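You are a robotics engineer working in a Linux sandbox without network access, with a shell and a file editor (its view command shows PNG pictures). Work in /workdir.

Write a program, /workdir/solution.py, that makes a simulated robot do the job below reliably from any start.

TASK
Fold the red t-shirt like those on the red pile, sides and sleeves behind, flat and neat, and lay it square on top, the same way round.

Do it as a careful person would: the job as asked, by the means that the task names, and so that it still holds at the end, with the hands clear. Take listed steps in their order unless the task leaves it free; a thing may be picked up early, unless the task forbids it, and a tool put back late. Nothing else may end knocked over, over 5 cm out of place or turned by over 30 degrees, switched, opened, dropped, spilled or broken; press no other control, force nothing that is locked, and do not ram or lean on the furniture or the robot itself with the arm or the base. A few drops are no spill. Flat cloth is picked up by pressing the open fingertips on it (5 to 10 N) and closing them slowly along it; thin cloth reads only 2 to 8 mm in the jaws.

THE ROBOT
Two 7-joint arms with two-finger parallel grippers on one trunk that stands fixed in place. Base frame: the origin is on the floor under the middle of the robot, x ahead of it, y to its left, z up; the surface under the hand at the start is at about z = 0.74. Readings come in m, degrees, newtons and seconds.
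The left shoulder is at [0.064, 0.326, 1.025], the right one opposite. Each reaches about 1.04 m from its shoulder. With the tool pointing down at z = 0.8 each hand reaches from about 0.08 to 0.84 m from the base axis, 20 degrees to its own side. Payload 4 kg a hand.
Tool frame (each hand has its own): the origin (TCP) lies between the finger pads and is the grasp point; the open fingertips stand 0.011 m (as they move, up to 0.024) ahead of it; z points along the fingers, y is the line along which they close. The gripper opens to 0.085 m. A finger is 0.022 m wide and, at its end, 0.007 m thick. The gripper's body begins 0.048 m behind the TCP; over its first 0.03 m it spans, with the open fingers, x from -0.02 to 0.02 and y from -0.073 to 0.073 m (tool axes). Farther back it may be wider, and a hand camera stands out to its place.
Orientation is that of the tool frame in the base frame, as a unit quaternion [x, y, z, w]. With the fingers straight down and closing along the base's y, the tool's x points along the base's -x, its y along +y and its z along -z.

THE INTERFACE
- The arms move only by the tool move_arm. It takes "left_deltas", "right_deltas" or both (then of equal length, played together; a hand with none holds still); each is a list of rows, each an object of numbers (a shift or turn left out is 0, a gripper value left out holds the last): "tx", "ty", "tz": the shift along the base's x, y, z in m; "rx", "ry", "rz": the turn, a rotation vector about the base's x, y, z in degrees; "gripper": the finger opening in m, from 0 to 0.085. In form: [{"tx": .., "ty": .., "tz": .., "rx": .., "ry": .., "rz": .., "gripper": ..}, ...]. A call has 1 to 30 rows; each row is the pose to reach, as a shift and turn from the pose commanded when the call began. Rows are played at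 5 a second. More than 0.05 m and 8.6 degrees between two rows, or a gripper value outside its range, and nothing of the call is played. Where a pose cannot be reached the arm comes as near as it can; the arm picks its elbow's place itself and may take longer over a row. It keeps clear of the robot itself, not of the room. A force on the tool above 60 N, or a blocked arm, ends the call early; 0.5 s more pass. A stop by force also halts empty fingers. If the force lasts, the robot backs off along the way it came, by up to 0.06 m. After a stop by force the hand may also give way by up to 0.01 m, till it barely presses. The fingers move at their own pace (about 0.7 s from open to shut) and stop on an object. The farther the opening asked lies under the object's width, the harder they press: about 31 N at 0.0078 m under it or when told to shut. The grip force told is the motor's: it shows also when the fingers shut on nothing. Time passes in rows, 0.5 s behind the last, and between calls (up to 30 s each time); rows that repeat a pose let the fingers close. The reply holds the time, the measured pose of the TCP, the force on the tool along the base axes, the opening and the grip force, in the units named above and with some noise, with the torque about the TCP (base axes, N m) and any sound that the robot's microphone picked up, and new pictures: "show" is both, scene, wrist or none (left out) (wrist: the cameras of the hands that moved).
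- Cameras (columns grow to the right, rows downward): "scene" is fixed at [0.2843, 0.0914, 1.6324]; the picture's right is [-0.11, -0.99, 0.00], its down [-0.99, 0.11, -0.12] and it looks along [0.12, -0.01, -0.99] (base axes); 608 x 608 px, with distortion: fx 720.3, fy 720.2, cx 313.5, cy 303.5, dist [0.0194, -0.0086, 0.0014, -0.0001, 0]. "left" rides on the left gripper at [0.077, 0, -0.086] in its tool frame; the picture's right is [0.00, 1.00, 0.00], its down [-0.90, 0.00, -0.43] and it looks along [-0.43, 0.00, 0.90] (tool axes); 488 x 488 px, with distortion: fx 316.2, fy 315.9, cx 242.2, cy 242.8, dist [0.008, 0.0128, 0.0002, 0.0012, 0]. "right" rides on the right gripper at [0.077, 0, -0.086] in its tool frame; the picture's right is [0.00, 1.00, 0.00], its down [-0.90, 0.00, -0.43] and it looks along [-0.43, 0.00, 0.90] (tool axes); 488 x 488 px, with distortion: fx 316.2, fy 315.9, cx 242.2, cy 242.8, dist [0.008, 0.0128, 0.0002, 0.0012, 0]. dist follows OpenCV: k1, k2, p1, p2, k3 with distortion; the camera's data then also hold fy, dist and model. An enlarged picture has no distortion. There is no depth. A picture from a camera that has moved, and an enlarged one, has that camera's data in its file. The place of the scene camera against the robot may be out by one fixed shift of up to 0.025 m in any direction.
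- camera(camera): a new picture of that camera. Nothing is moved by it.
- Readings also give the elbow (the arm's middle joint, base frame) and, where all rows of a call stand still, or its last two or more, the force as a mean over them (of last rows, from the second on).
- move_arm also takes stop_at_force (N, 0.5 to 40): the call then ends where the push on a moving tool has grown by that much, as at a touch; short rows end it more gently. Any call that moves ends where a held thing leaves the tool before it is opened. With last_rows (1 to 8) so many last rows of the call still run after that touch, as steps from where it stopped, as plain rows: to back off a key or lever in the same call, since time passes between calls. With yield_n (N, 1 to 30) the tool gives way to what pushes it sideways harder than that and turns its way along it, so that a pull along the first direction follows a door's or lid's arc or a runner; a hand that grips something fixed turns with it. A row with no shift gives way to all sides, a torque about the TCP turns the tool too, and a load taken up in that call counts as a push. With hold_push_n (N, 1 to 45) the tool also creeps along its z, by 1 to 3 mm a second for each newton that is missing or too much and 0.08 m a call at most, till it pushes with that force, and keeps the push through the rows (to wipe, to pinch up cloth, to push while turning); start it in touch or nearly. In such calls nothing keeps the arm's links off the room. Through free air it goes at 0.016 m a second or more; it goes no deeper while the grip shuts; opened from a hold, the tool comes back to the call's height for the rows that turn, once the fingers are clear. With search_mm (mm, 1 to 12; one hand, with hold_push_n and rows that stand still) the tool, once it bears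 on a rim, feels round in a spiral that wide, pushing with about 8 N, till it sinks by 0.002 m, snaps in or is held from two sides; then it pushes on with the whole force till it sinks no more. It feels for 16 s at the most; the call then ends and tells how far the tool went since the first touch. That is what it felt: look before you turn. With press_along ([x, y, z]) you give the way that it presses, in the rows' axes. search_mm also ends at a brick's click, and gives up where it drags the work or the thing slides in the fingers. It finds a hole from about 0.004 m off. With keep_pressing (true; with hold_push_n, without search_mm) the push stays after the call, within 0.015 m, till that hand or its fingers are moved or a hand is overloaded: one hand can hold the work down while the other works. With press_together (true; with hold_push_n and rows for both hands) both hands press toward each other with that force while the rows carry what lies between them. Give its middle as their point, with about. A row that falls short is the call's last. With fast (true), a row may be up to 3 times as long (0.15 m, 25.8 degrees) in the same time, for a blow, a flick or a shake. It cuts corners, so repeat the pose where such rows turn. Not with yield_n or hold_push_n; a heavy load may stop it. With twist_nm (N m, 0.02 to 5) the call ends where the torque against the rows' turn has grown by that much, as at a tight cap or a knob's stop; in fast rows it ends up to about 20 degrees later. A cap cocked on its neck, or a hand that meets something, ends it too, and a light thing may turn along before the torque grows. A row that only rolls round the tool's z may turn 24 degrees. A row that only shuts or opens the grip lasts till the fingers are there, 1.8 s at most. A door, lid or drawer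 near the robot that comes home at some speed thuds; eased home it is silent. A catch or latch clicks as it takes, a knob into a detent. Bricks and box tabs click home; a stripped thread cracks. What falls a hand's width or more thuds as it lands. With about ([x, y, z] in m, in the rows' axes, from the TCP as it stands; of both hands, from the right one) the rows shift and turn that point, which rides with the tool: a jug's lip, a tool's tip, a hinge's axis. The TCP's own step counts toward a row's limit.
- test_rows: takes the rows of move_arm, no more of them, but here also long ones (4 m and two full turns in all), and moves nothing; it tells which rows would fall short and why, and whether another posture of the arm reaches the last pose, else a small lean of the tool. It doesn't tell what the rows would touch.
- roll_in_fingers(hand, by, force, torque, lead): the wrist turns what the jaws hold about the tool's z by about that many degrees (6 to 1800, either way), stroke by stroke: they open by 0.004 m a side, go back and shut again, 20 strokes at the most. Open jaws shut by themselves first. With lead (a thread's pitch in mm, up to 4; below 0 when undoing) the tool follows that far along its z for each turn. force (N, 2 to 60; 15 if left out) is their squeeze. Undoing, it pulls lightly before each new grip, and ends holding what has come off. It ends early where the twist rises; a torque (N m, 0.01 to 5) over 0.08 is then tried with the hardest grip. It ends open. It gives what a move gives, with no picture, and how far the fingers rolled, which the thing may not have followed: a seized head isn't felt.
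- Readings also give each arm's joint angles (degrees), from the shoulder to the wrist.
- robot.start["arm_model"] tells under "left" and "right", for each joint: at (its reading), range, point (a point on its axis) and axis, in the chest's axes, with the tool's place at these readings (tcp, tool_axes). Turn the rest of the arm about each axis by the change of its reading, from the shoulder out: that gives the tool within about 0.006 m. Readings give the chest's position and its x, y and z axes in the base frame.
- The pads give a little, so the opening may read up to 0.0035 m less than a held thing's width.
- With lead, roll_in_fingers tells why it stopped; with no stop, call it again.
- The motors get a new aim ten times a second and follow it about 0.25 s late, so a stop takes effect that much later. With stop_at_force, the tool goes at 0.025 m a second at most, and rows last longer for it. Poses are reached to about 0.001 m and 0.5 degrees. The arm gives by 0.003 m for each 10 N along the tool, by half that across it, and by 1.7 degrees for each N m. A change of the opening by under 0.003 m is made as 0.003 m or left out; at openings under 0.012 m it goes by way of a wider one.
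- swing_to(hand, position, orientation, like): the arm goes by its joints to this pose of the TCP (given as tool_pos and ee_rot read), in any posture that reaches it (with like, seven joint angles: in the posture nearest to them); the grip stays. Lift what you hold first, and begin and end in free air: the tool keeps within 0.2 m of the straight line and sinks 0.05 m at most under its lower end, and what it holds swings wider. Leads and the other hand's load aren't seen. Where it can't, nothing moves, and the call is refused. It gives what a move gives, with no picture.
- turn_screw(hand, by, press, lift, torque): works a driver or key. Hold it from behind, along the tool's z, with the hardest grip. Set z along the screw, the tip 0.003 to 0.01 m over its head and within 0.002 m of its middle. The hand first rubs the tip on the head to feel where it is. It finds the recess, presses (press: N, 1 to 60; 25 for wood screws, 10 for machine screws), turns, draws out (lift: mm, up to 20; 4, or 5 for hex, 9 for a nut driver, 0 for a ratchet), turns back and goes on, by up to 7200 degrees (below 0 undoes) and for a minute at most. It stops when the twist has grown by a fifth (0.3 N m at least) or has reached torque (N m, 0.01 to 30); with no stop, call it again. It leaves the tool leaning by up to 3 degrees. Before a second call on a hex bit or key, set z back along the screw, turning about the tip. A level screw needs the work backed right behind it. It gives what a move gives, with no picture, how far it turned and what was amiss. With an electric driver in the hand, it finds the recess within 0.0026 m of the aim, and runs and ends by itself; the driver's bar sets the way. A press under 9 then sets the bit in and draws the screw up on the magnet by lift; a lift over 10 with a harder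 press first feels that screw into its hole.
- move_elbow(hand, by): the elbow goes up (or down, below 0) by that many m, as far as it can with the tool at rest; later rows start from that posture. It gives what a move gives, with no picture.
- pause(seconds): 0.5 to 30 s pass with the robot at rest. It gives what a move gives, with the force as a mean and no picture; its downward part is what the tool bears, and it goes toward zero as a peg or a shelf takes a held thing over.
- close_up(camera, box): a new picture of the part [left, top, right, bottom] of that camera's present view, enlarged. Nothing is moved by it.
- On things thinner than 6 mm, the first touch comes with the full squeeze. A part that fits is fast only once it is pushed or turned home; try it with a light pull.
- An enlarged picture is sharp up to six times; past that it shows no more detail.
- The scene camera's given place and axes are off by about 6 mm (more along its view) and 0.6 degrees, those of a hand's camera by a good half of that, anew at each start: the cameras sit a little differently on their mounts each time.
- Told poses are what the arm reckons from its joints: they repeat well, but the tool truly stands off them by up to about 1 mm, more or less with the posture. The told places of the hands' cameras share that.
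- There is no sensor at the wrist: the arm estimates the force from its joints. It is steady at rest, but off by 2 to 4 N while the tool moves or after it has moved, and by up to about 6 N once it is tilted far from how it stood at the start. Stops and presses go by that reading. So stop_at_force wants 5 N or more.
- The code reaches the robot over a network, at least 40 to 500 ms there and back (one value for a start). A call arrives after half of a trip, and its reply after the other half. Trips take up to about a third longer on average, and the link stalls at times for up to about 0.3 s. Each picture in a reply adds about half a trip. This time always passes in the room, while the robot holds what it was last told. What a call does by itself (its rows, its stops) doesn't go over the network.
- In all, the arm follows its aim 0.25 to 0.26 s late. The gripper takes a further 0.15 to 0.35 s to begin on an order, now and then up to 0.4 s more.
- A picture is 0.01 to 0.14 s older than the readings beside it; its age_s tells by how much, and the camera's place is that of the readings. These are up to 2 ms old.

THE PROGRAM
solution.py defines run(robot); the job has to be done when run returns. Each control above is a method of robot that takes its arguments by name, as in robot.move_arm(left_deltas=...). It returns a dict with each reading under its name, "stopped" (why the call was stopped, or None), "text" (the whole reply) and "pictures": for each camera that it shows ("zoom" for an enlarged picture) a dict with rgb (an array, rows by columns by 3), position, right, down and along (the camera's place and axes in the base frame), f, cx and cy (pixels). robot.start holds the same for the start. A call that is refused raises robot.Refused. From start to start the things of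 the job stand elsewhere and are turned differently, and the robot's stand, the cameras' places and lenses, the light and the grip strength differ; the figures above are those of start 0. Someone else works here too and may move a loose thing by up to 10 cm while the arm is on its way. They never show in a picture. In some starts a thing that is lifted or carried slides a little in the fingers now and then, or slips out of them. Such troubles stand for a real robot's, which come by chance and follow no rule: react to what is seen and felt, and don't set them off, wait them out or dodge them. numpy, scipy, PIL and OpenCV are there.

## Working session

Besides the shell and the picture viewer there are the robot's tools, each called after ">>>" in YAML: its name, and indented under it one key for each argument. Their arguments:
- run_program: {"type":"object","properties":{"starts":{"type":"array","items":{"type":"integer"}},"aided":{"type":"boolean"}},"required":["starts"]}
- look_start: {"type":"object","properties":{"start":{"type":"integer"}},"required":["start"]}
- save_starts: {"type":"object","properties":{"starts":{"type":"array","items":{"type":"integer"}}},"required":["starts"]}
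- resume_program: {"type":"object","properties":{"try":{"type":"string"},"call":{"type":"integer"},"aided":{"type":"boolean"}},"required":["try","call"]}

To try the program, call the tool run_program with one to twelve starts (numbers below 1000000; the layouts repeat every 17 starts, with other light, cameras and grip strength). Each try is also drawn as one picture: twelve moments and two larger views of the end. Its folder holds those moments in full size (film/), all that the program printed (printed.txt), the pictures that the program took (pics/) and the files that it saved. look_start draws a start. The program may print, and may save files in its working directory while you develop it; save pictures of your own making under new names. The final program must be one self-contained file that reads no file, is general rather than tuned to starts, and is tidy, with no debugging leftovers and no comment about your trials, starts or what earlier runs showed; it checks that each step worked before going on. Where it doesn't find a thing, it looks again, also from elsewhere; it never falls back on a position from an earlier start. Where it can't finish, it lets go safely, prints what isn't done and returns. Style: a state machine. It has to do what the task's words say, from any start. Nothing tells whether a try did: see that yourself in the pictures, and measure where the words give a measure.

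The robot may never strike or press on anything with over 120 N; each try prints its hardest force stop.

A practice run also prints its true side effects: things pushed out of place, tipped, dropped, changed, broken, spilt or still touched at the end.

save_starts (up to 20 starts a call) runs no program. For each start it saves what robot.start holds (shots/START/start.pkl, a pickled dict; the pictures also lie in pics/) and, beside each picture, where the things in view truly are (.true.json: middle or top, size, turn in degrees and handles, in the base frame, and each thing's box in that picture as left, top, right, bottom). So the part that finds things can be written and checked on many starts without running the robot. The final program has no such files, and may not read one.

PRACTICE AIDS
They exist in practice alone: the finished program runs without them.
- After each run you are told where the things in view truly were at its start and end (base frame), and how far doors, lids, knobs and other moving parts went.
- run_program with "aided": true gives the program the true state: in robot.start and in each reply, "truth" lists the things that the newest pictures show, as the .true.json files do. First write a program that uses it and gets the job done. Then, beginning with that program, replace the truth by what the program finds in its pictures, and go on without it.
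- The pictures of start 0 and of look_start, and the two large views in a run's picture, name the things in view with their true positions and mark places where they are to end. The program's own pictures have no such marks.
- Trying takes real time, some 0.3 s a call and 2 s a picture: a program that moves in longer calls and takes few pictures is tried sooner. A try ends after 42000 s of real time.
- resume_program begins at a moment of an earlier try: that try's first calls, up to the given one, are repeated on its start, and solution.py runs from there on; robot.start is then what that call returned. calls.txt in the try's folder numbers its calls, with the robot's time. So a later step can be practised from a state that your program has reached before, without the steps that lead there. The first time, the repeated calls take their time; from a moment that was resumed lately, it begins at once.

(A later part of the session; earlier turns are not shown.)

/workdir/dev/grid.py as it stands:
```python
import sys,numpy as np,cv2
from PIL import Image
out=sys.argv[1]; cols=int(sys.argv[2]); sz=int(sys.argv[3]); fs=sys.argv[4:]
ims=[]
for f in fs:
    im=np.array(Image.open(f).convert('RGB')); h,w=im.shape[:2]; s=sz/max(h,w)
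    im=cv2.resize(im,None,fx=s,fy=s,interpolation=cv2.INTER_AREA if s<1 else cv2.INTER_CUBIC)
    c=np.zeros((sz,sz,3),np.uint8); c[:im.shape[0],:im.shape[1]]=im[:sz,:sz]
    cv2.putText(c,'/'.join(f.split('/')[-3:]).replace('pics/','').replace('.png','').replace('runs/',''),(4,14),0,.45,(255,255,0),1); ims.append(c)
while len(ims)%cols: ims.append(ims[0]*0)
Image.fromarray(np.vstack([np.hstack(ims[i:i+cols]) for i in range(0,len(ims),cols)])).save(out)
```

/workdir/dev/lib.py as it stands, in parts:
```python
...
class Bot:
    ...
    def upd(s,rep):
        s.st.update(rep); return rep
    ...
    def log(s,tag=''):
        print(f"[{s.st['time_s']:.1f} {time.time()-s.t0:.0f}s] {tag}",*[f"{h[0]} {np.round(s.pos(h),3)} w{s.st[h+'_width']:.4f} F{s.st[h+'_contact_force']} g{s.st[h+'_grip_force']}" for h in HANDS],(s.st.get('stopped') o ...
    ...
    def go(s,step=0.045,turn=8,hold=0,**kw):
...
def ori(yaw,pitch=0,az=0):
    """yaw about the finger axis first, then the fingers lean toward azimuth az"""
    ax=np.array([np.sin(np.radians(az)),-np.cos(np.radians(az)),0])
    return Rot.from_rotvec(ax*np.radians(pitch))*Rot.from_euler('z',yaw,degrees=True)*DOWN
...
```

>>> run_program:
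  starts: [0,3,5,11,8,6]
  aided: true

```text
start 0: the program ran to its end; ended at 28 s after 7 calls; force stops 0; side effects: none; picture: runs/004_start0/film.png
truly, at the start (base frame, m): red t-shirt middle [0.426, 0.16, 0.781], its own corners (two of the hem, then the upper outer ends) [[0.292, 0.21, 0.742], [0.427, 0.179, 0.741], [0.337, 0.086, 0.743], [0.36, 0.242, 0.741]], the middle of its top edge [0.567, 0.145, 0.749], 13% lying open
truly, at the end (base frame, m): red t-shirt middle [0.623, 0.199, 0.761], its own corners (two of the hem, then the upper outer ends) [[0.317, 0.153, 0.745], [0.411, 0.174, 0.741], [0.576, 0.237, 0.765], [0.553, 0.271, 0.741]], the middle of its top edge [0.844, 0.247, 0.742], 24% lying open
[0.0 0s] start l [0.47  0.272 1.079] w0.0852 F[0.0, 0.0, 0.0] g0.0 r [ 0.451 -0.09   1.112] w0.0852 F[0.0, 0.0, 0.0] g0.0  J [138 -44  81  86  44 100 129] [ 20  21 -17  69   6  90 143] []
[3.8 22s] above l [0.547 0.147 0.8  ] w0.0604 F[1.8, -0.3, -0.9] g0.2 r [ 0.42 -0.2   1.25] w0.0852 F[1.0, 0.2, -0.1] g0.2  J [163 -68 106  91  68  75 118] [ 19   5  -4  64   4 101  68] []
[4.6 57s] near l [0.547 0.147 0.775] w0.0604 F[2.9, 2.0, 1.6] g0.4 r [ 0.42 -0.2   1.25] w0.0852 F[0.8, -0.5, -0.2] g0.2  J [163 -71 107  92  70  73 117] [ 19   5  -4  64   4 101  68] []
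[9.0 265s] closed l [0.548 0.146 0.773] w0.0072 F[1.8, 0.7, 6.1] g28.2 r [ 0.42 -0.2   1.25] w0.0852 F[0.5, -0.4, -0.3] g0.0  J [163 -71 107  92  71  73 117] [ 19   5  -4  64   4 101  68] []
[13.2 449s] lift l [0.419 0.211 1.417] w0.0072 F[1.4, 1.2, 0.4] g27.7 r [ 0.42 -0.2   1.25] w0.0852 F[0.0, 0.0, 0.0] g0.1  J [117 -20  34  68  64 105 128] [ 19   5  -4  64   4 101  68] []
   T neck [0.461, 0.22, 1.361] own [[0.393, 0.182, 0.83], [0.463, 0.198, 0.832], [0.407, 0.256, 1.1], [0.393, 0.285, 1.087]] c [0.42, 0.21, 1.148] top 1.421 open 0.08
[18.8 616s] laid l [0.85 0.21 0.8 ] w0.0072 F[1.8, 1.3, 0.8] g26.5 r [ 0.42 -0.2   1.25] w0.0852 F[0.9, 0.6, 0.2] g0.1  J [168 -75 118  58  84  54 131] [ 19   5  -4  64   4 101  68] []
[24.0 688s] open l [0.45  0.409 1.25 ] w0.0852 F[-0.3, 2.2, -1.4] g0.1 r [ 0.42 -0.2   1.25] w0.0852 F[0.2, 0.4, -0.5] g0.1  J [108 -20  90  64  23 104  83] [ 19   5  -4  64   4 101  68] []
   T neck [0.844, 0.247, 0.742] own [[0.317, 0.153, 0.745], [0.411, 0.174, 0.741], [0.576, 0.237, 0.765], [0.553, 0.271, 0.741]] c [0.623, 0.199, 0.761] top 0.806 open 0.24
[28.1 697s] look l [0.55  0.21  1.149] w0.0852 F[0.6, 0.6, 0.2] g0.1 r [ 0.42 -0.2   1.25] w0.0852 F[-0.2, -0.1, 0.7] g0.1  J [162 -24 127  66  24  88 -29] [ 19   5  -4  64   4 101  68] []
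   T neck [0.844, 0.247, 0.742] own [[0.317, 0.153, 0.745], [0.411, 0.174, 0.741], [0.576, 0.237, 0.765], [0.553, 0.271, 0.741]] c [0.623, 0.199, 0.761] top 0.806 open 0.24

start 3: the program ran to its end; ended at 31 s after 7 calls; force stops 0; side effects: none; picture: runs/004_start3/film.png
truly, at the start (base frame, m): red t-shirt middle [0.41, 0.039, 0.781], its own corners (two of the hem, then the upper outer ends) [[0.268, 0.024, 0.742], [0.403, 0.056, 0.741], [0.363, -0.066, 0.743], [0.315, 0.083, 0.741]], the middle of its top edge [0.543, 0.087, 0.749], 13% lying open; folded red t-shirt middle [0.536, -0.39, 0.769], turned -96.0 degrees; folded red t-shirt middle [0.54, -0.403, 0.749], turned -99.0 degrees
truly, at the end (base frame, m): red t-shirt middle [0.65, 0.071, 0.759], its own corners (two of the hem, then the upper outer ends) [[0.425, 0.105, 0.742], [0.337, 0.085, 0.753], [0.671, 0.014, 0.741], [0.613, 0.145, 0.741]], the middle of its top edge [0.831, 0.147, 0.742], 27% lying open
[0.0 0s] start l [0.427 0.174 1.09 ] w0.0851 F[0.0, 0.0, 0.0] g0.1 r [ 0.433 -0.154  1.053] w0.0851 F[0.0, 0.0, 0.0] g0.1  J [ -6  15 -39  84  10  84 147] [ -7  20 -45  87  14  79 141] []
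[4.2 26s] above l [0.524 0.08  0.8  ] w0.0604 F[0.7, -1.7, 1.8] g0.1 r [ 0.42 -0.2   1.25] w0.0851 F[2.0, 1.0, 0.2] g0.1  J [ 22  46 -10  88  10  48  34] [ -3   7 -32  63   9 102  64] []
[5.0 65s] near l [0.525 0.08  0.777] w0.0604 F[-0.2, 0.3, 3.5] g0.9 r [ 0.42 -0.2   1.25] w0.0851 F[1.7, 0.1, 0.2] g0.0  J [ 22  48 -10  88  10  45  34] [ -3   7 -32  63   8 102  64] []
[13.2 502s] closed l [0.524 0.08  0.777] w0.0059 F[0.3, -1.4, 5.9] g15.5 r [ 0.42 -0.2   1.25] w0.0851 F[1.4, 0.1, 0.2] g0.2  J [ 22  48 -10  89  10  44  34] [ -3   7 -32  63   9 102  64] []
[17.2 631s] lift l [0.42  0.09  1.418] w0.0040 F[1.8, -0.8, -0.2] g38.9 r [ 0.42 -0.2   1.25] w0.0851 F[0.6, 0.2, 1.8] g0.1  J [ 42   2 -22  56  44  94  41] [ -3   7 -32  63   9 102  64] []
   T neck [0.485, 0.149, 1.346] own [[0.468, 0.093, 0.852], [0.392, 0.045, 0.869], [0.494, 0.028, 1.104], [0.468, 0.148, 1.081]] c [0.438, 0.08, 1.159] top 1.416 open 0.07
[22.1 761s] laid l [0.851 0.088 0.8  ] w0.0040 F[2.2, -0.2, 1.9] g38.8 r [ 0.42 -0.2   1.25] w0.0851 F[1.5, -0.6, 1.9] g0.0  J [ 18  68 -10  45  29  42  53] [ -3   7 -32  63   9 102  64] []
[27.3 830s] open l [0.448 0.289 1.249] w0.0851 F[1.2, -0.8, 1.4] g0.0 r [ 0.42 -0.2   1.25] w0.0851 F[0.1, -0.7, 1.2] g0.0  J [-10   7 -20  63   4 101  81] [ -3   7 -32  63   8 102  64] []
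   T neck [0.831, 0.147, 0.742] own [[0.425, 0.105, 0.742], [0.337, 0.085, 0.753], [0.671, 0.014, 0.741], [0.613, 0.145, 0.741]] c [0.65, 0.071, 0.759] top 0.808 open 0.27
[30.4 836s] look l [0.551 0.089 1.151] w0.0851 F[0.7, -0.3, 0.0] g0.0 r [ 0.42 -0.2   1.25] w0.0851 F[1.2, -0.9, 0.7] g0.0  J [ 23  28 -11  52  10  92 -32] [ -3   7 -32  63   9 102  64] []
   T neck [0.831, 0.147, 0.742] own [[0.425, 0.105, 0.742], [0.337, 0.085, 0.753], [0.671, 0.014, 0.741], [0.613, 0.145, 0.741]] c [0.65, 0.071, 0.759] top 0.808 open 0.27

start 5: the program ran to its end; ended at 14 s after 7 calls; force stops 0; side effects: none; picture: runs/004_start5/film.png
truly, at the start (base frame, m): red t-shirt middle [0.486, 0.143, 0.781], its own corners (two of the hem, then the upper outer ends) [[0.352, 0.193, 0.742], [0.487, 0.162, 0.741], [0.397, 0.07, 0.743], [0.421, 0.225, 0.741]], the middle of its top edge [0.626, 0.127, 0.749], 13% lying open; folded red t-shirt middle [0.488, -0.279, 0.769], turned -97.0 degrees; folded red t-shirt middle [0.491, -0.291, 0.749], turned -100.0 degrees
truly, at the end (base frame, m): red t-shirt middle [0.486, 0.143, 0.781], its own corners (two of the hem, then the upper outer ends) [[0.352, 0.193, 0.742], [0.487, 0.162, 0.741], [0.397, 0.07, 0.743], [0.421, 0.225, 0.741]], the middle of its top edge [0.626, 0.127, 0.749], 13% lying open; folded red t-shirt middle [0.488, -0.279, 0.769], turned -97.0 degrees
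nd 3.0 degrees)']
[3.2 8s] near l [0.576 0.268 0.986] w0.0605 F[-0.1, 2.9, 1.0] g0.1 r [ 0.438 -0.134  1.177] w0.0853 F[-0.1, -0.4, -1.1] g0.1  J [  42   71  115   77  -75  117 -176] [ 21  12  -9  70   2  93 106] ['left hand out of reach, approached as far as the arm can: row 1 (row 1: joint 6, 7 at its end (1 is at the shoulder); short by 0.04 m and 7.0 degrees)']
[6.4 16s] closed l [0.577 0.269 0.968] w0.0000 F[-0.4, 0.8, -0.2] g23.1 r [ 0.438 -0.134  1.177] w0.0853 F[-0.1, -0.4, -1.0] g0.1  J [  42   72  114   79  -76  116 -175] [ 21  12  -9  70   2  93 106] []
[7.2 21s] lift l [0.577 0.266 0.968] w0.0000 F[0.0, 1.8, -0.4] g23.2 r [ 0.438 -0.134  1.177] w0.0853 F[-0.1, -0.4, -1.1] g0.1  J [  42   74  116   79  -78  117 -175] [ 21  12  -9  70   2  93 106] ['left hand out of reach, approached as far as the arm can: row 1 (row 1: joint 6, 7 at its end (1 is at the shoulder); short by 0.022 m and 7.0 degrees)']
   T neck [0.626, 0.127, 0.749] own [[0.352, 0.193, 0.742], [0.487, 0.162, 0.741], [0.397, 0.07, 0.743], [0.421, 0.225, 0.741]] c [0.486, 0.143, 0.781] top 0.881 open 0.13
[8.2 25s] laid l [0.578 0.266 0.971] w0.0000 F[1.7, 0.8, -2.8] g23.0 r [ 0.438 -0.134  1.177] w0.0853 F[0.1, -0.5, -1.1] g0.1  J [  42   73  116   79  -78  117 -175] [ 21  12  -9  70   2  93 106] ['left hand out of reach, approached as far as the arm can: row 1 (row 1: joint 6, 7 at its end (1 is at the shoulder); short by 0.037 m and 7.0 degrees)']
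[12.8 39s] open l [0.38  0.301 1.086] w0.0853 F[1.4, 0.6, -0.7] g0.1 r [ 0.438 -0.134  1.177] w0.0853 F[-0.6, -1.1, -0.6] g0.1  J [  57   57  137  104  -47  118 -175] [ 21  12  -9  70   2  93 106] ['left hand out of reach, approached as far as the arm can: row 16 (row 16: joint 6, 7 at its end (1 is at the shoulder); short by 0.029 m and 3.0 degrees)']
   T neck [0.626, 0.127, 0.749] own [[0.352, 0.193, 0.742], [0.487, 0.162, 0.741], [0.397, 0.07, 0.743], [0.421, 0.225, 0.741]] c [0.486, 0.143, 0.781] top 0.881 open 0.13
[13.8 42s] look l [0.38  0.301 1.085] w0.0853 F[1.8, 0.4, -1.1] g0.0 r [ 0.438 -0.134  1.177] w0.0853 F[-0.7, -1.0, -0.6] g0.1  J [  57   58  137  104  -47  118 -176] [ 21  12  -9  70   2  93 106] ['left hand out of reach, approached as far as the arm can: row 1 (row 1: joint 6, 7 at its end (1 is at the shoulder); short by 0.015 m and 7.0 degrees)']
   T neck [0.626, 0.127, 0.749] own [[0.352, 0.193, 0.742], [0.487, 0.162, 0.741], [0.397, 0.07, 0.743], [0.421, 0.225, 0.741]] c [0.486, 0.143, 0.781] top 0.881 open 0.13

start 11: the program ran to its end; ended at 27 s after 7 calls; force stops 0; side effects: none; picture: runs/004_start11/film.png
truly, at the start (base frame, m): red t-shirt middle [0.451, 0.17, 0.781], its own corners (two of the hem, then the upper outer ends) [[0.335, 0.254, 0.742], [0.457, 0.188, 0.741], [0.346, 0.123, 0.743], [0.409, 0.267, 0.741]], the middle of its top edge [0.583, 0.119, 0.749], 13% lying open; folded red t-shirt middle [0.488, -0.253, 0.769], turned -106.0 degrees; folded red t-shirt middle [0.488, -0.254, 0.749], turned -108.0 degrees
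truly, at the end (base frame, m): red t-shirt middle [0.442, 0.22, 0.759], its own corners (two of the hem, then the upper outer ends) [[0.723, 0.289, 0.742], [0.748, 0.178, 0.747], [0.485, 0.287, 0.767], [0.434, 0.279, 0.741]], the middle of its top edge [0.307, 0.248, 0.785], 28% lying open
[0.0 0s] start l [0.455 0.298 1.088] w0.0851 F[0.0, 0.0, 0.0] g0.1 r [ 0.445 -0.117  1.042] w0.0851 F[0.0, 0.0, 0.0] g0.1  J [-45  39 -94  84  40  97 135] [  6  22 -33  84  12  78 140] []
[4.0 27s] above l [0.564 0.126 0.8  ] w0.0605 F[0.5, 2.0, 0.9] g0.1 r [ 0.42 -0.2   1.25] w0.0851 F[-2.2, 1.6, -0.5] g0.0  J [-10  69 -71  83  66  75 135] [  6   6 -20  64   6 102  66] []
[4.8 65s] near l [0.564 0.126 0.776] w0.0605 F[0.2, 2.0, 1.0] g0.3 r [ 0.42 -0.2   1.25] w0.0851 F[-2.3, 1.5, -0.6] g0.0  J [-10  70 -69  83  67  73 134] [  6   6 -20  64   6 102  66] []
[9.6 304s] closed l [0.565 0.125 0.773] w0.0081 F[2.3, 0.4, 6.2] g26.6 r [ 0.42 -0.2   1.25] w0.0851 F[-1.8, 1.1, -0.5] g0.0  J [-10  70 -69  83  67  72 135] [  6   6 -20  64   6 102  66] []
[14.0 495s] lift l [0.8   0.221 1.378] w0.0076 F[-1.0, 1.9, -2.2] g24.9 r [ 0.42 -0.2   1.25] w0.0851 F[-1.8, 0.0, -0.6] g0.1  J [-17  36 -77  54  85  57 134] [  6   6 -20  64   6 102  66] []
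   T neck [0.853, 0.238, 1.35] own [[0.827, 0.233, 0.793], [0.847, 0.203, 0.816], [0.863, 0.254, 1.069], [0.787, 0.293, 1.045]] c [0.815, 0.215, 1.117] top 1.383 open 0.08
[18.7 639s] laid l [0.299 0.22  0.79 ] w0.0076 F[3.3, -0.6, 4.2] g24.7 r [ 0.42 -0.2   1.25] w0.0851 F[-1.9, 0.5, 0.4] g0.1  J [-20  48 -68 138  71  47  78] [  6   6 -20  64   6 102  66] []
[23.8 730s] open l [0.45  0.42  1.249] w0.0851 F[1.2, 1.1, 0.7] g0.0 r [ 0.42 -0.2   1.25] w0.0851 F[-2.4, 1.1, -0.4] g0.0  J [-64  24 -88  60  28 106  79] [  6   6 -20  64   6 102  66] []
   T neck [0.307, 0.248, 0.785] own [[0.723, 0.289, 0.742], [0.748, 0.178, 0.747], [0.485, 0.287, 0.767], [0.434, 0.279, 0.741]] c [0.442, 0.22, 0.759] top 0.812 open 0.28
[26.9 737s] look l [0.55 0.22 1.15] w0.0851 F[1.1, 0.9, -0.6] g0.0 r [ 0.42 -0.2   1.25] w0.0851 F[-2.8, 0.9, 0.0] g0.1  J [-14  27 -52  63  26  91 -31] [  6   6 -20  64   6 102  66] []
   T neck [0.307, 0.248, 0.785] own [[0.723, 0.289, 0.742], [0.748, 0.178, 0.747], [0.485, 0.287, 0.767], [0.434, 0.279, 0.741]] c [0.442, 0.22, 0.759] top 0.812 open 0.28

start 8: the program ran to its end; ended at 37 s after 8 calls; force stops 0; side effects: none; picture: runs/004_start8/film.png
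truly, at the start (base frame, m): red t-shirt middle [0.546, 0.017, 0.781], its own corners (two of the hem, then the upper outer ends) [[0.439, 0.112, 0.742], [0.554, 0.034, 0.741], [0.436, -0.02, 0.743], [0.514, 0.117, 0.741]], the middle of its top edge [0.671, -0.049, 0.749], 13% lying open; folded red t-shirt middle [0.584, -0.385, 0.769], turned -92.0 degrees; folded red t-shirt middle [0.589, -0.396, 0.749], turned -94.0 degrees
truly, at the end (base frame, m): red t-shirt middle [0.643, 0.056, 0.759], its own corners (two of the hem, then the upper outer ends) [[0.453, 0.054, 0.741], [0.305, 0.032, 0.753], [0.686, 0.03, 0.741], [0.6, 0.103, 0.749]], the middle of its top edge [0.897, 0.118, 0.745], 27% lying open
4.5 32s] above l [ 0.653 -0.039  0.8  ] w0.0605 F[-0.4, 1.1, -0.3] g0.0 r [ 0.42 -0.2   1.25] w0.0853 F[0.1, -1.8, 0.5] g0.1  J [31 69 -4 34  4 77 85] [-16   9 -49  63  12 102  61] []
[5.5 90s] near l [ 0.654 -0.04   0.776] w0.0605 F[1.5, -0.2, 3.1] g1.1 r [ 0.42 -0.2   1.25] w0.0853 F[1.0, -1.6, 0.7] g0.0  J [31 71 -4 34  4 76 85] [-16   9 -49  63  12 102  61] []
[14.2 549s] closed l [ 0.654 -0.04   0.779] w0.0068 F[-0.1, 0.0, 6.3] g10.5 r [ 0.42 -0.2   1.25] w0.0853 F[0.9, -1.6, 0.8] g0.0  J [31 71 -4 34  4 76 84] [-16   9 -49  63  12 102  61] []
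[17.3 639s] lift l [ 0.652 -0.039  0.954] w0.0036 F[0.4, -1.3, -0.8] g39.8 r [ 0.42 -0.2   1.25] w0.0853 F[1.0, -1.5, 1.4] g0.0  J [ 32  70  -3   3   3 107  86] [-16   9 -49  63  12 102  61] ['left hand out of reach, approached as far as the arm can: row 5 (row 5: joint 4 at its end (1 is at the shoulder); short by 0.043 m and 0.0 degrees)']
   T neck [0.687, -0.074, 0.877] own [[0.459, 0.105, 0.742], [0.583, 0.015, 0.741], [0.472, -0.052, 0.742], [0.551, 0.106, 0.741]] c [0.575, -0.008, 0.802] top 0.953 open 0.15
[20.1 720s] shake l [ 0.65  -0.038  0.962] w0.0036 F[1.1, -1.0, -0.7] g39.7 r [ 0.42 -0.2   1.25] w0.0853 F[0.8, -1.6, 1.4] g0.0  J [ 32  70  -3   1   3 108  86] [-16   9 -49  63  12 102  61] ['left hand out of reach, approached as far as the arm can: row 1 (row 1: joint 4 at its end (1 is at the shoulder); short by 0.092 m and 0.0 degrees)']
   T neck [0.686, -0.073, 0.885] own [[0.459, 0.105, 0.742], [0.585, 0.013, 0.742], [0.475, -0.054, 0.742], [0.553, 0.105, 0.741]] c [0.575, -0.009, 0.805] top 0.96 open 0.15
[27.8 893s] laid l [0.85  0.067 0.8  ] w0.0036 F[0.7, 0.6, -1.6] g39.7 r [ 0.42 -0.2   1.25] w0.0853 F[-0.2, -1.6, 0.7] g0.0  J [22 69 -3 41 20 43 57] [-16   9 -49  63  12 102  61] []
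[33.2 986s] open l [0.449 0.267 1.249] w0.0850 F[1.4, -0.5, -0.3] g0.0 r [ 0.42 -0.2   1.25] w0.0853 F[-1.0, -1.1, 0.1] g0.0  J [  2   7 -11  63   3 100  79] [-16   9 -49  63  12 102  61] []
   T neck [0.897, 0.118, 0.745] own [[0.453, 0.054, 0.741], [0.305, 0.032, 0.753], [0.686, 0.03, 0.741], [0.6, 0.103, 0.749]] c [0.643, 0.056, 0.759] top 0.807 open 0.27
[36.6 994s] look l [0.55  0.066 1.15 ] w0.0853 F[0.3, -0.6, 1.0] g0.0 r [ 0.42 -0.2   1.25] w0.0853 F[-0.1, -1.2, 0.0] g0.1  J [ 30  29  -2  50   6  93 -31] [-16   9 -49  63  12 102  61] []
   T neck [0.897, 0.118, 0.745] own [[0.453, 0.054, 0.741], [0.305, 0.032, 0.753], [0.686, 0.03, 0.741], [0.6, 0.103, 0.749]] c [0.643, 0.056, 0.759] top 0.807 open 0.27

start 6: the program ran to its end; ended at 34 s after 8 calls; force stops 0; side effects: none; picture: runs/004_start6/film.png
truly, at the start (base frame, m): red t-shirt middle [0.549, 0.065, 0.781], its own corners (two of the hem, then the upper outer ends) [[0.42, 0.127, 0.742], [0.552, 0.084, 0.741], [0.453, 0.0, 0.743], [0.491, 0.153, 0.741]], the middle of its top edge [0.687, 0.037, 0.749], 13% lying open; folded red t-shirt middle [0.657, -0.333, 0.769], turned -110.0 degrees; folded red t-shirt middle [0.656, -0.333, 0.749], turned -112.0 degrees
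truly, at the end (base frame, m): red t-shirt middle [0.523, 0.106, 0.761], its own corners (two of the hem, then the upper outer ends) [[0.796, 0.122, 0.742], [0.664, 0.085, 0.741], [0.596, 0.039, 0.783], [0.583, 0.178, 0.756]], the middle of its top edge [0.313, 0.213, 0.749], 26% lying open
27 0.17  1.068] w0.0852 F[0.0, 0.0, 0.0] g0.1 r [ 0.44  -0.134  1.082] w0.0852 F[0.0, 0.0, 0.0] g0.0  J [ -5  16 -38  87  10  80 146] [  0  20 -40  80  13  84 141] []
[3.8 24s] above l [0.668 0.041 0.801] w0.0604 F[-0.3, 0.5, 0.3] g0.3 r [ 0.42 -0.2   1.25] w0.0852 F[0.3, 0.2, 1.2] g0.0  J [ 21  64 -14  45  13  71  70] [  1   7 -26  63   7 102  65] []
[4.5 62s] near l [0.667 0.041 0.776] w0.0604 F[-0.1, 1.8, 3.5] g0.9 r [ 0.42 -0.2   1.25] w0.0852 F[0.8, 0.1, 1.1] g0.2  J [ 21  66 -14  47  13  69  70] [  1   7 -26  63   7 102  65] []
[12.7 511s] closed l [0.667 0.042 0.779] w0.0068 F[-1.8, 0.9, 6.0] g11.7 r [ 0.42 -0.2   1.25] w0.0852 F[0.6, 0.1, 1.2] g0.0  J [ 20  66 -14  47  13  69  71] [  1   6 -26  63   7 102  65] []
[16.8 633s] lift l [0.8   0.115 1.376] w0.0052 F[-0.6, 0.7, -2.2] g5.1 r [ 0.42 -0.2   1.25] w0.0852 F[0.5, -0.1, 0.2] g0.1  J [26 28  1 46 35 44 53] [  1   6 -26  63   7 102  65] []
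   T neck [0.864, 0.164, 1.307] own [[0.881, 0.106, 0.79], [0.746, 0.079, 0.797], [0.909, 0.062, 1.07], [0.859, 0.166, 1.046]] c [0.827, 0.103, 1.11] top 1.377 open 0.08
[21.0 718s] shake l [0.798 0.115 1.464] w0.0052 F[-0.8, 1.1, -2.1] g5.3 r [ 0.42 -0.2   1.25] w0.0852 F[0.3, 0.0, 0.3] g0.0  J [26 42  1  1 25 70 71] [  1   6 -26  63   7 102  65] ['left hand out of reach, approached as far as the arm can: row 1 (row 1: joint 4 at its end (1 is at the shoulder); short by 0.013 m and 0.0 degrees)']
   T neck [0.864, 0.166, 1.396] own [[0.884, 0.117, 0.879], [0.751, 0.067, 0.885], [0.916, 0.072, 1.16], [0.861, 0.169, 1.134]] c [0.831, 0.104, 1.198] top 1.464 open 0.08
[26.4 839s] laid l [0.299 0.115 0.79 ] w0.0052 F[0.4, 0.4, 0.7] g5.0 r [ 0.42 -0.2   1.25] w0.0852 F[0.5, -0.4, 1.2] g0.0  J [ 36  30  -8 129  11  22  37] [  1   6 -26  63   7 102  65] []
[31.4 917s] open l [0.451 0.315 1.25 ] w0.0852 F[-1.0, 0.7, -1.2] g0.0 r [ 0.42 -0.2   1.25] w0.0852 F[0.5, -0.2, 1.3] g0.1  J [  4   6   2  63   0 101  89] [  1   6 -26  63   7 102  65] []
   T neck [0.313, 0.213, 0.749] own [[0.796, 0.122, 0.742], [0.664, 0.085, 0.741], [0.596, 0.039, 0.783], [0.583, 0.178, 0.756]] c [0.523, 0.106, 0.761] top 0.8 open 0.26
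[34.4 925s] look l [0.55  0.115 1.15 ] w0.0852 F[-0.6, 1.1, -0.9] g0.0 r [ 0.42 -0.2   1.25] w0.0852 F[-0.1, -0.5, 0.2] g0.1  J [ 32  24  10  57   0  89 -23] [  1   6 -26  63   7 102  65] []
   T neck [0.313, 0.213, 0.749] own [[0.796, 0.122, 0.742], [0.664, 0.085, 0.741], [0.596, 0.039, 0.783], [0.583, 0.178, 0.756]] c [0.523, 0.106, 0.761] top 0.8 open 0.26
```

```bash
cd /workdir; ls runs/004_start0/pics; F=""; for s in 0 3 11 8 6; do F="$F $(ls runs/004_start$s/pics/*scene.png | tail -1) $(ls runs/004_start$s/pics/*left.png | tail -1)"; done; python3 dev/grid.py dev/g.png 4 480 $F
```

```text
000_left.json
000_left.png
000_right.json
000_right.png
000_scene.json
000_scene.png
005_scene.json
005_scene.png
008_left.json
008_left.png
008_scene.json
008_scene.png
009_left.json
009_left.png
```

View /workdir/dev/g.png

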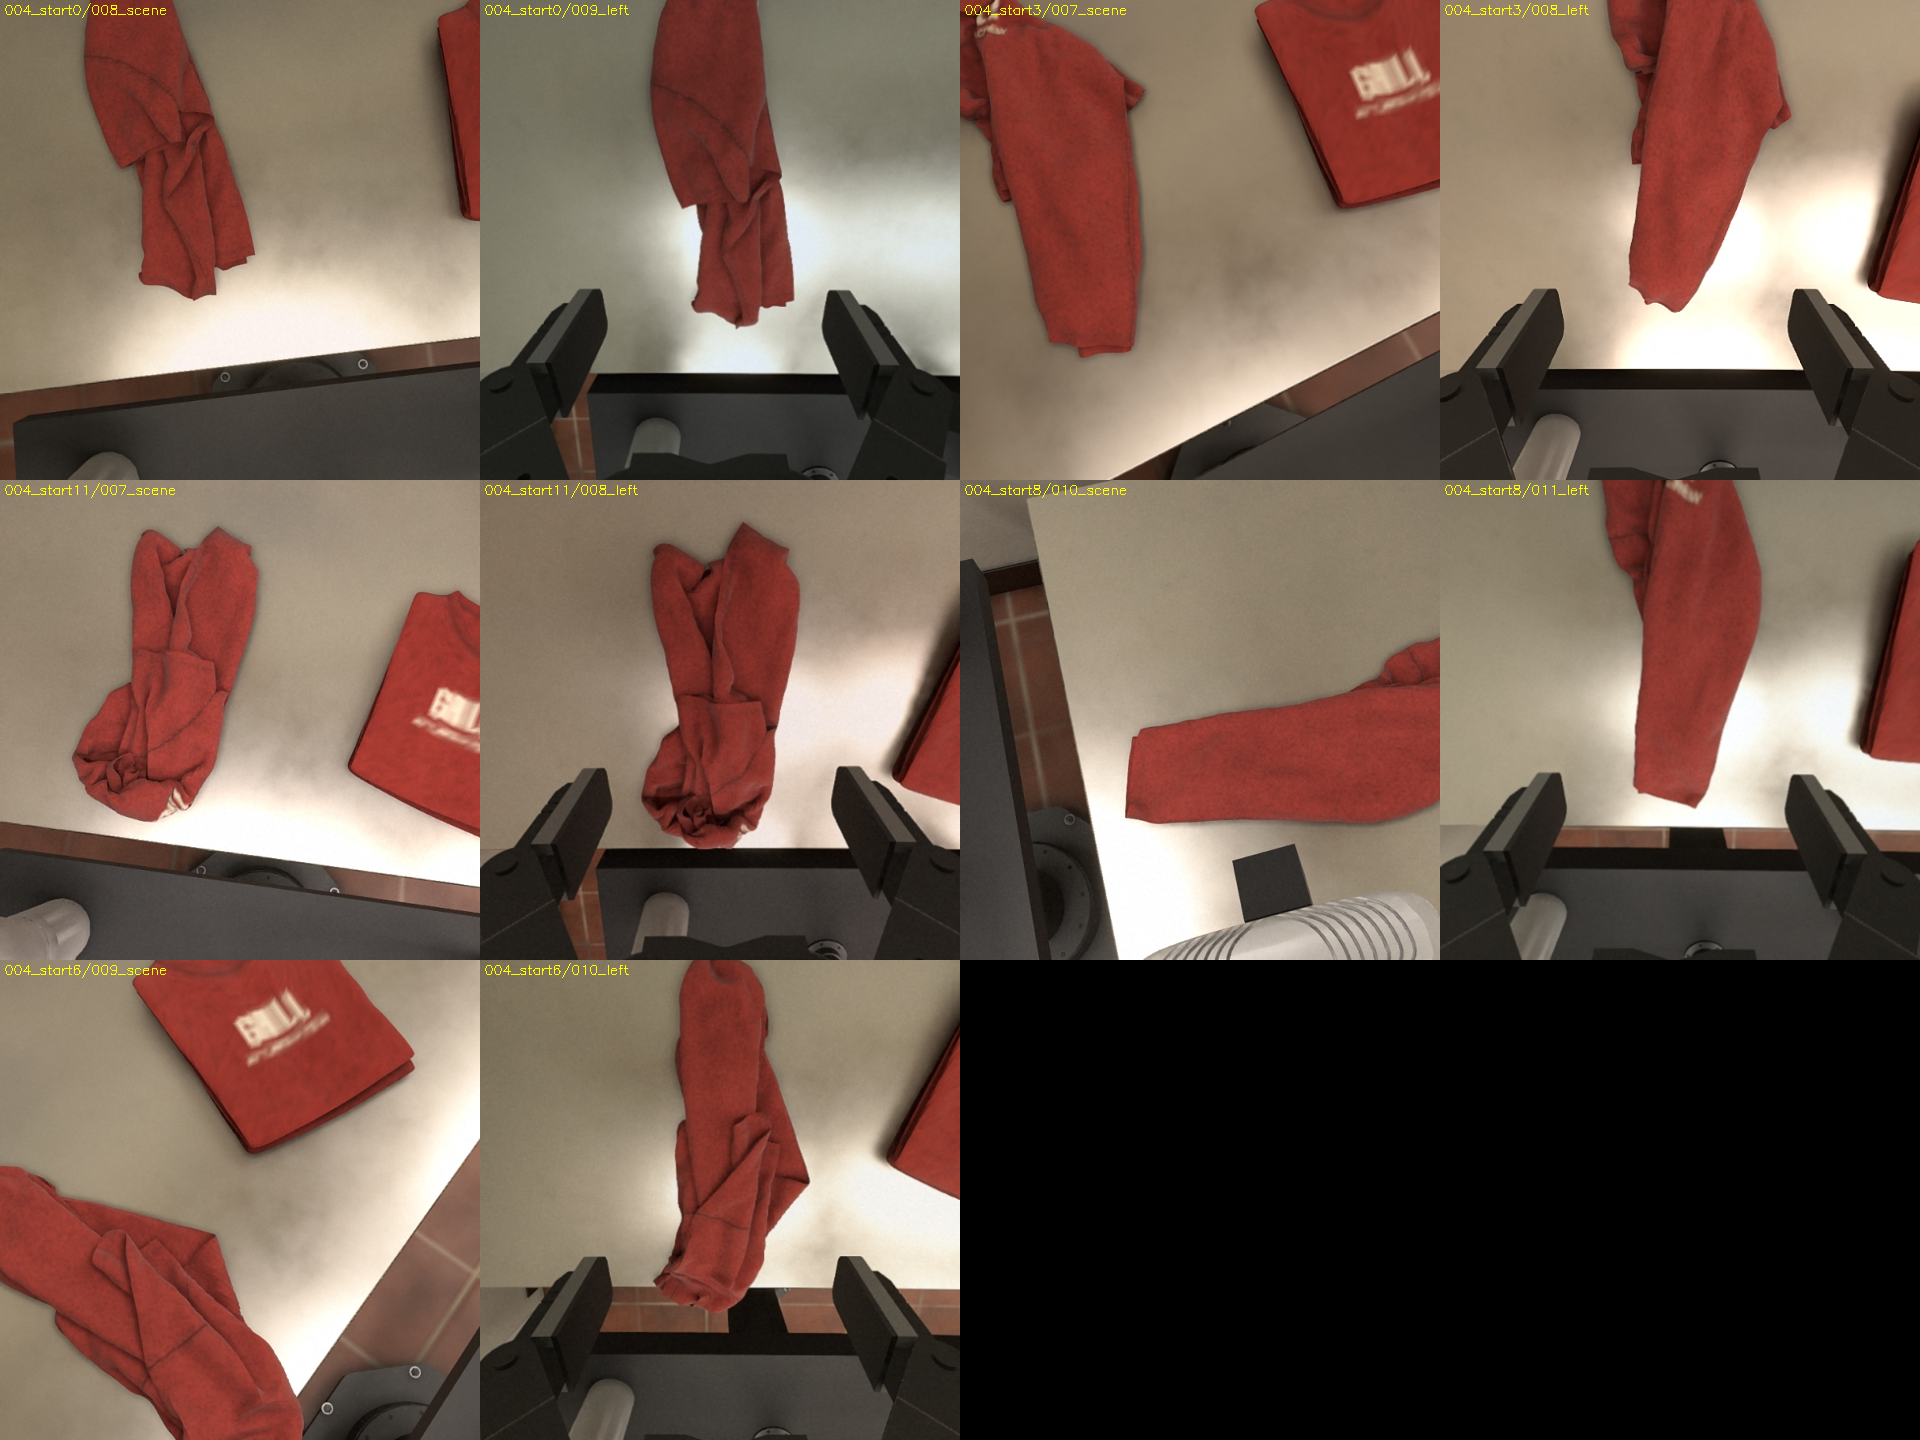

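```bash
cd /workdir; cat > dev/e3.py <<'E'
def run(robot):
    b=Bot(robot); b.log('start'); out=[]
    for h,s in (('left',1),('right',-1)):
        p=[0.40,0.36*s,1.3]; r=ori(180,20)
        try:
            b.upd(robot.swing_to(hand=h,position=p,orientation=list(r.as_quat()),like=[0,0,0,55,0,100,0])); b.log('swing '+h)
        except robot.Refused as e: print('refused',e)
    def snap():
        for c in ('left','right','scene'):
            if c in b.st['pictures']: out.append((c,b.st['pictures'][c]))
        out.append(('truth',b.st.get('truth')))
    b.go(left=([0.40,0.36,1.3],ori(180,20)),right=([0.40,-0.36,1.3],ori(180,20)),show='both'); b.log('look'); snap()
    b.go(left=([0.36,0.62,1.3],ori(220,25,40)),right=([0.36,-0.62,1.3],ori(140,25,-40)),show='both',fast=True,step=0.1,turn=18); b.log('look'); snap()
    b.go(left=([0.62,0.36,1.3],ori(180,35)),right=([0.62,-0.36,1.3],ori(180,35)),show='wrist',fast=True,step=0.1,turn=18); b.log('look'); snap()
    b.go(left=([0.36,0.17,1.25],ori(180,5)),right=([0.36,-0.17,1.25],ori(180,5)),show='wrist',fast=True,step=0.1,turn=18); b.log('look'); snap()
    pickle.dump(out,open('survey.pkl','wb'))
E
cat dev/lib.py dev/e3.py > solution.py; python3 -c "import solution"
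```

```text
(no output)
```

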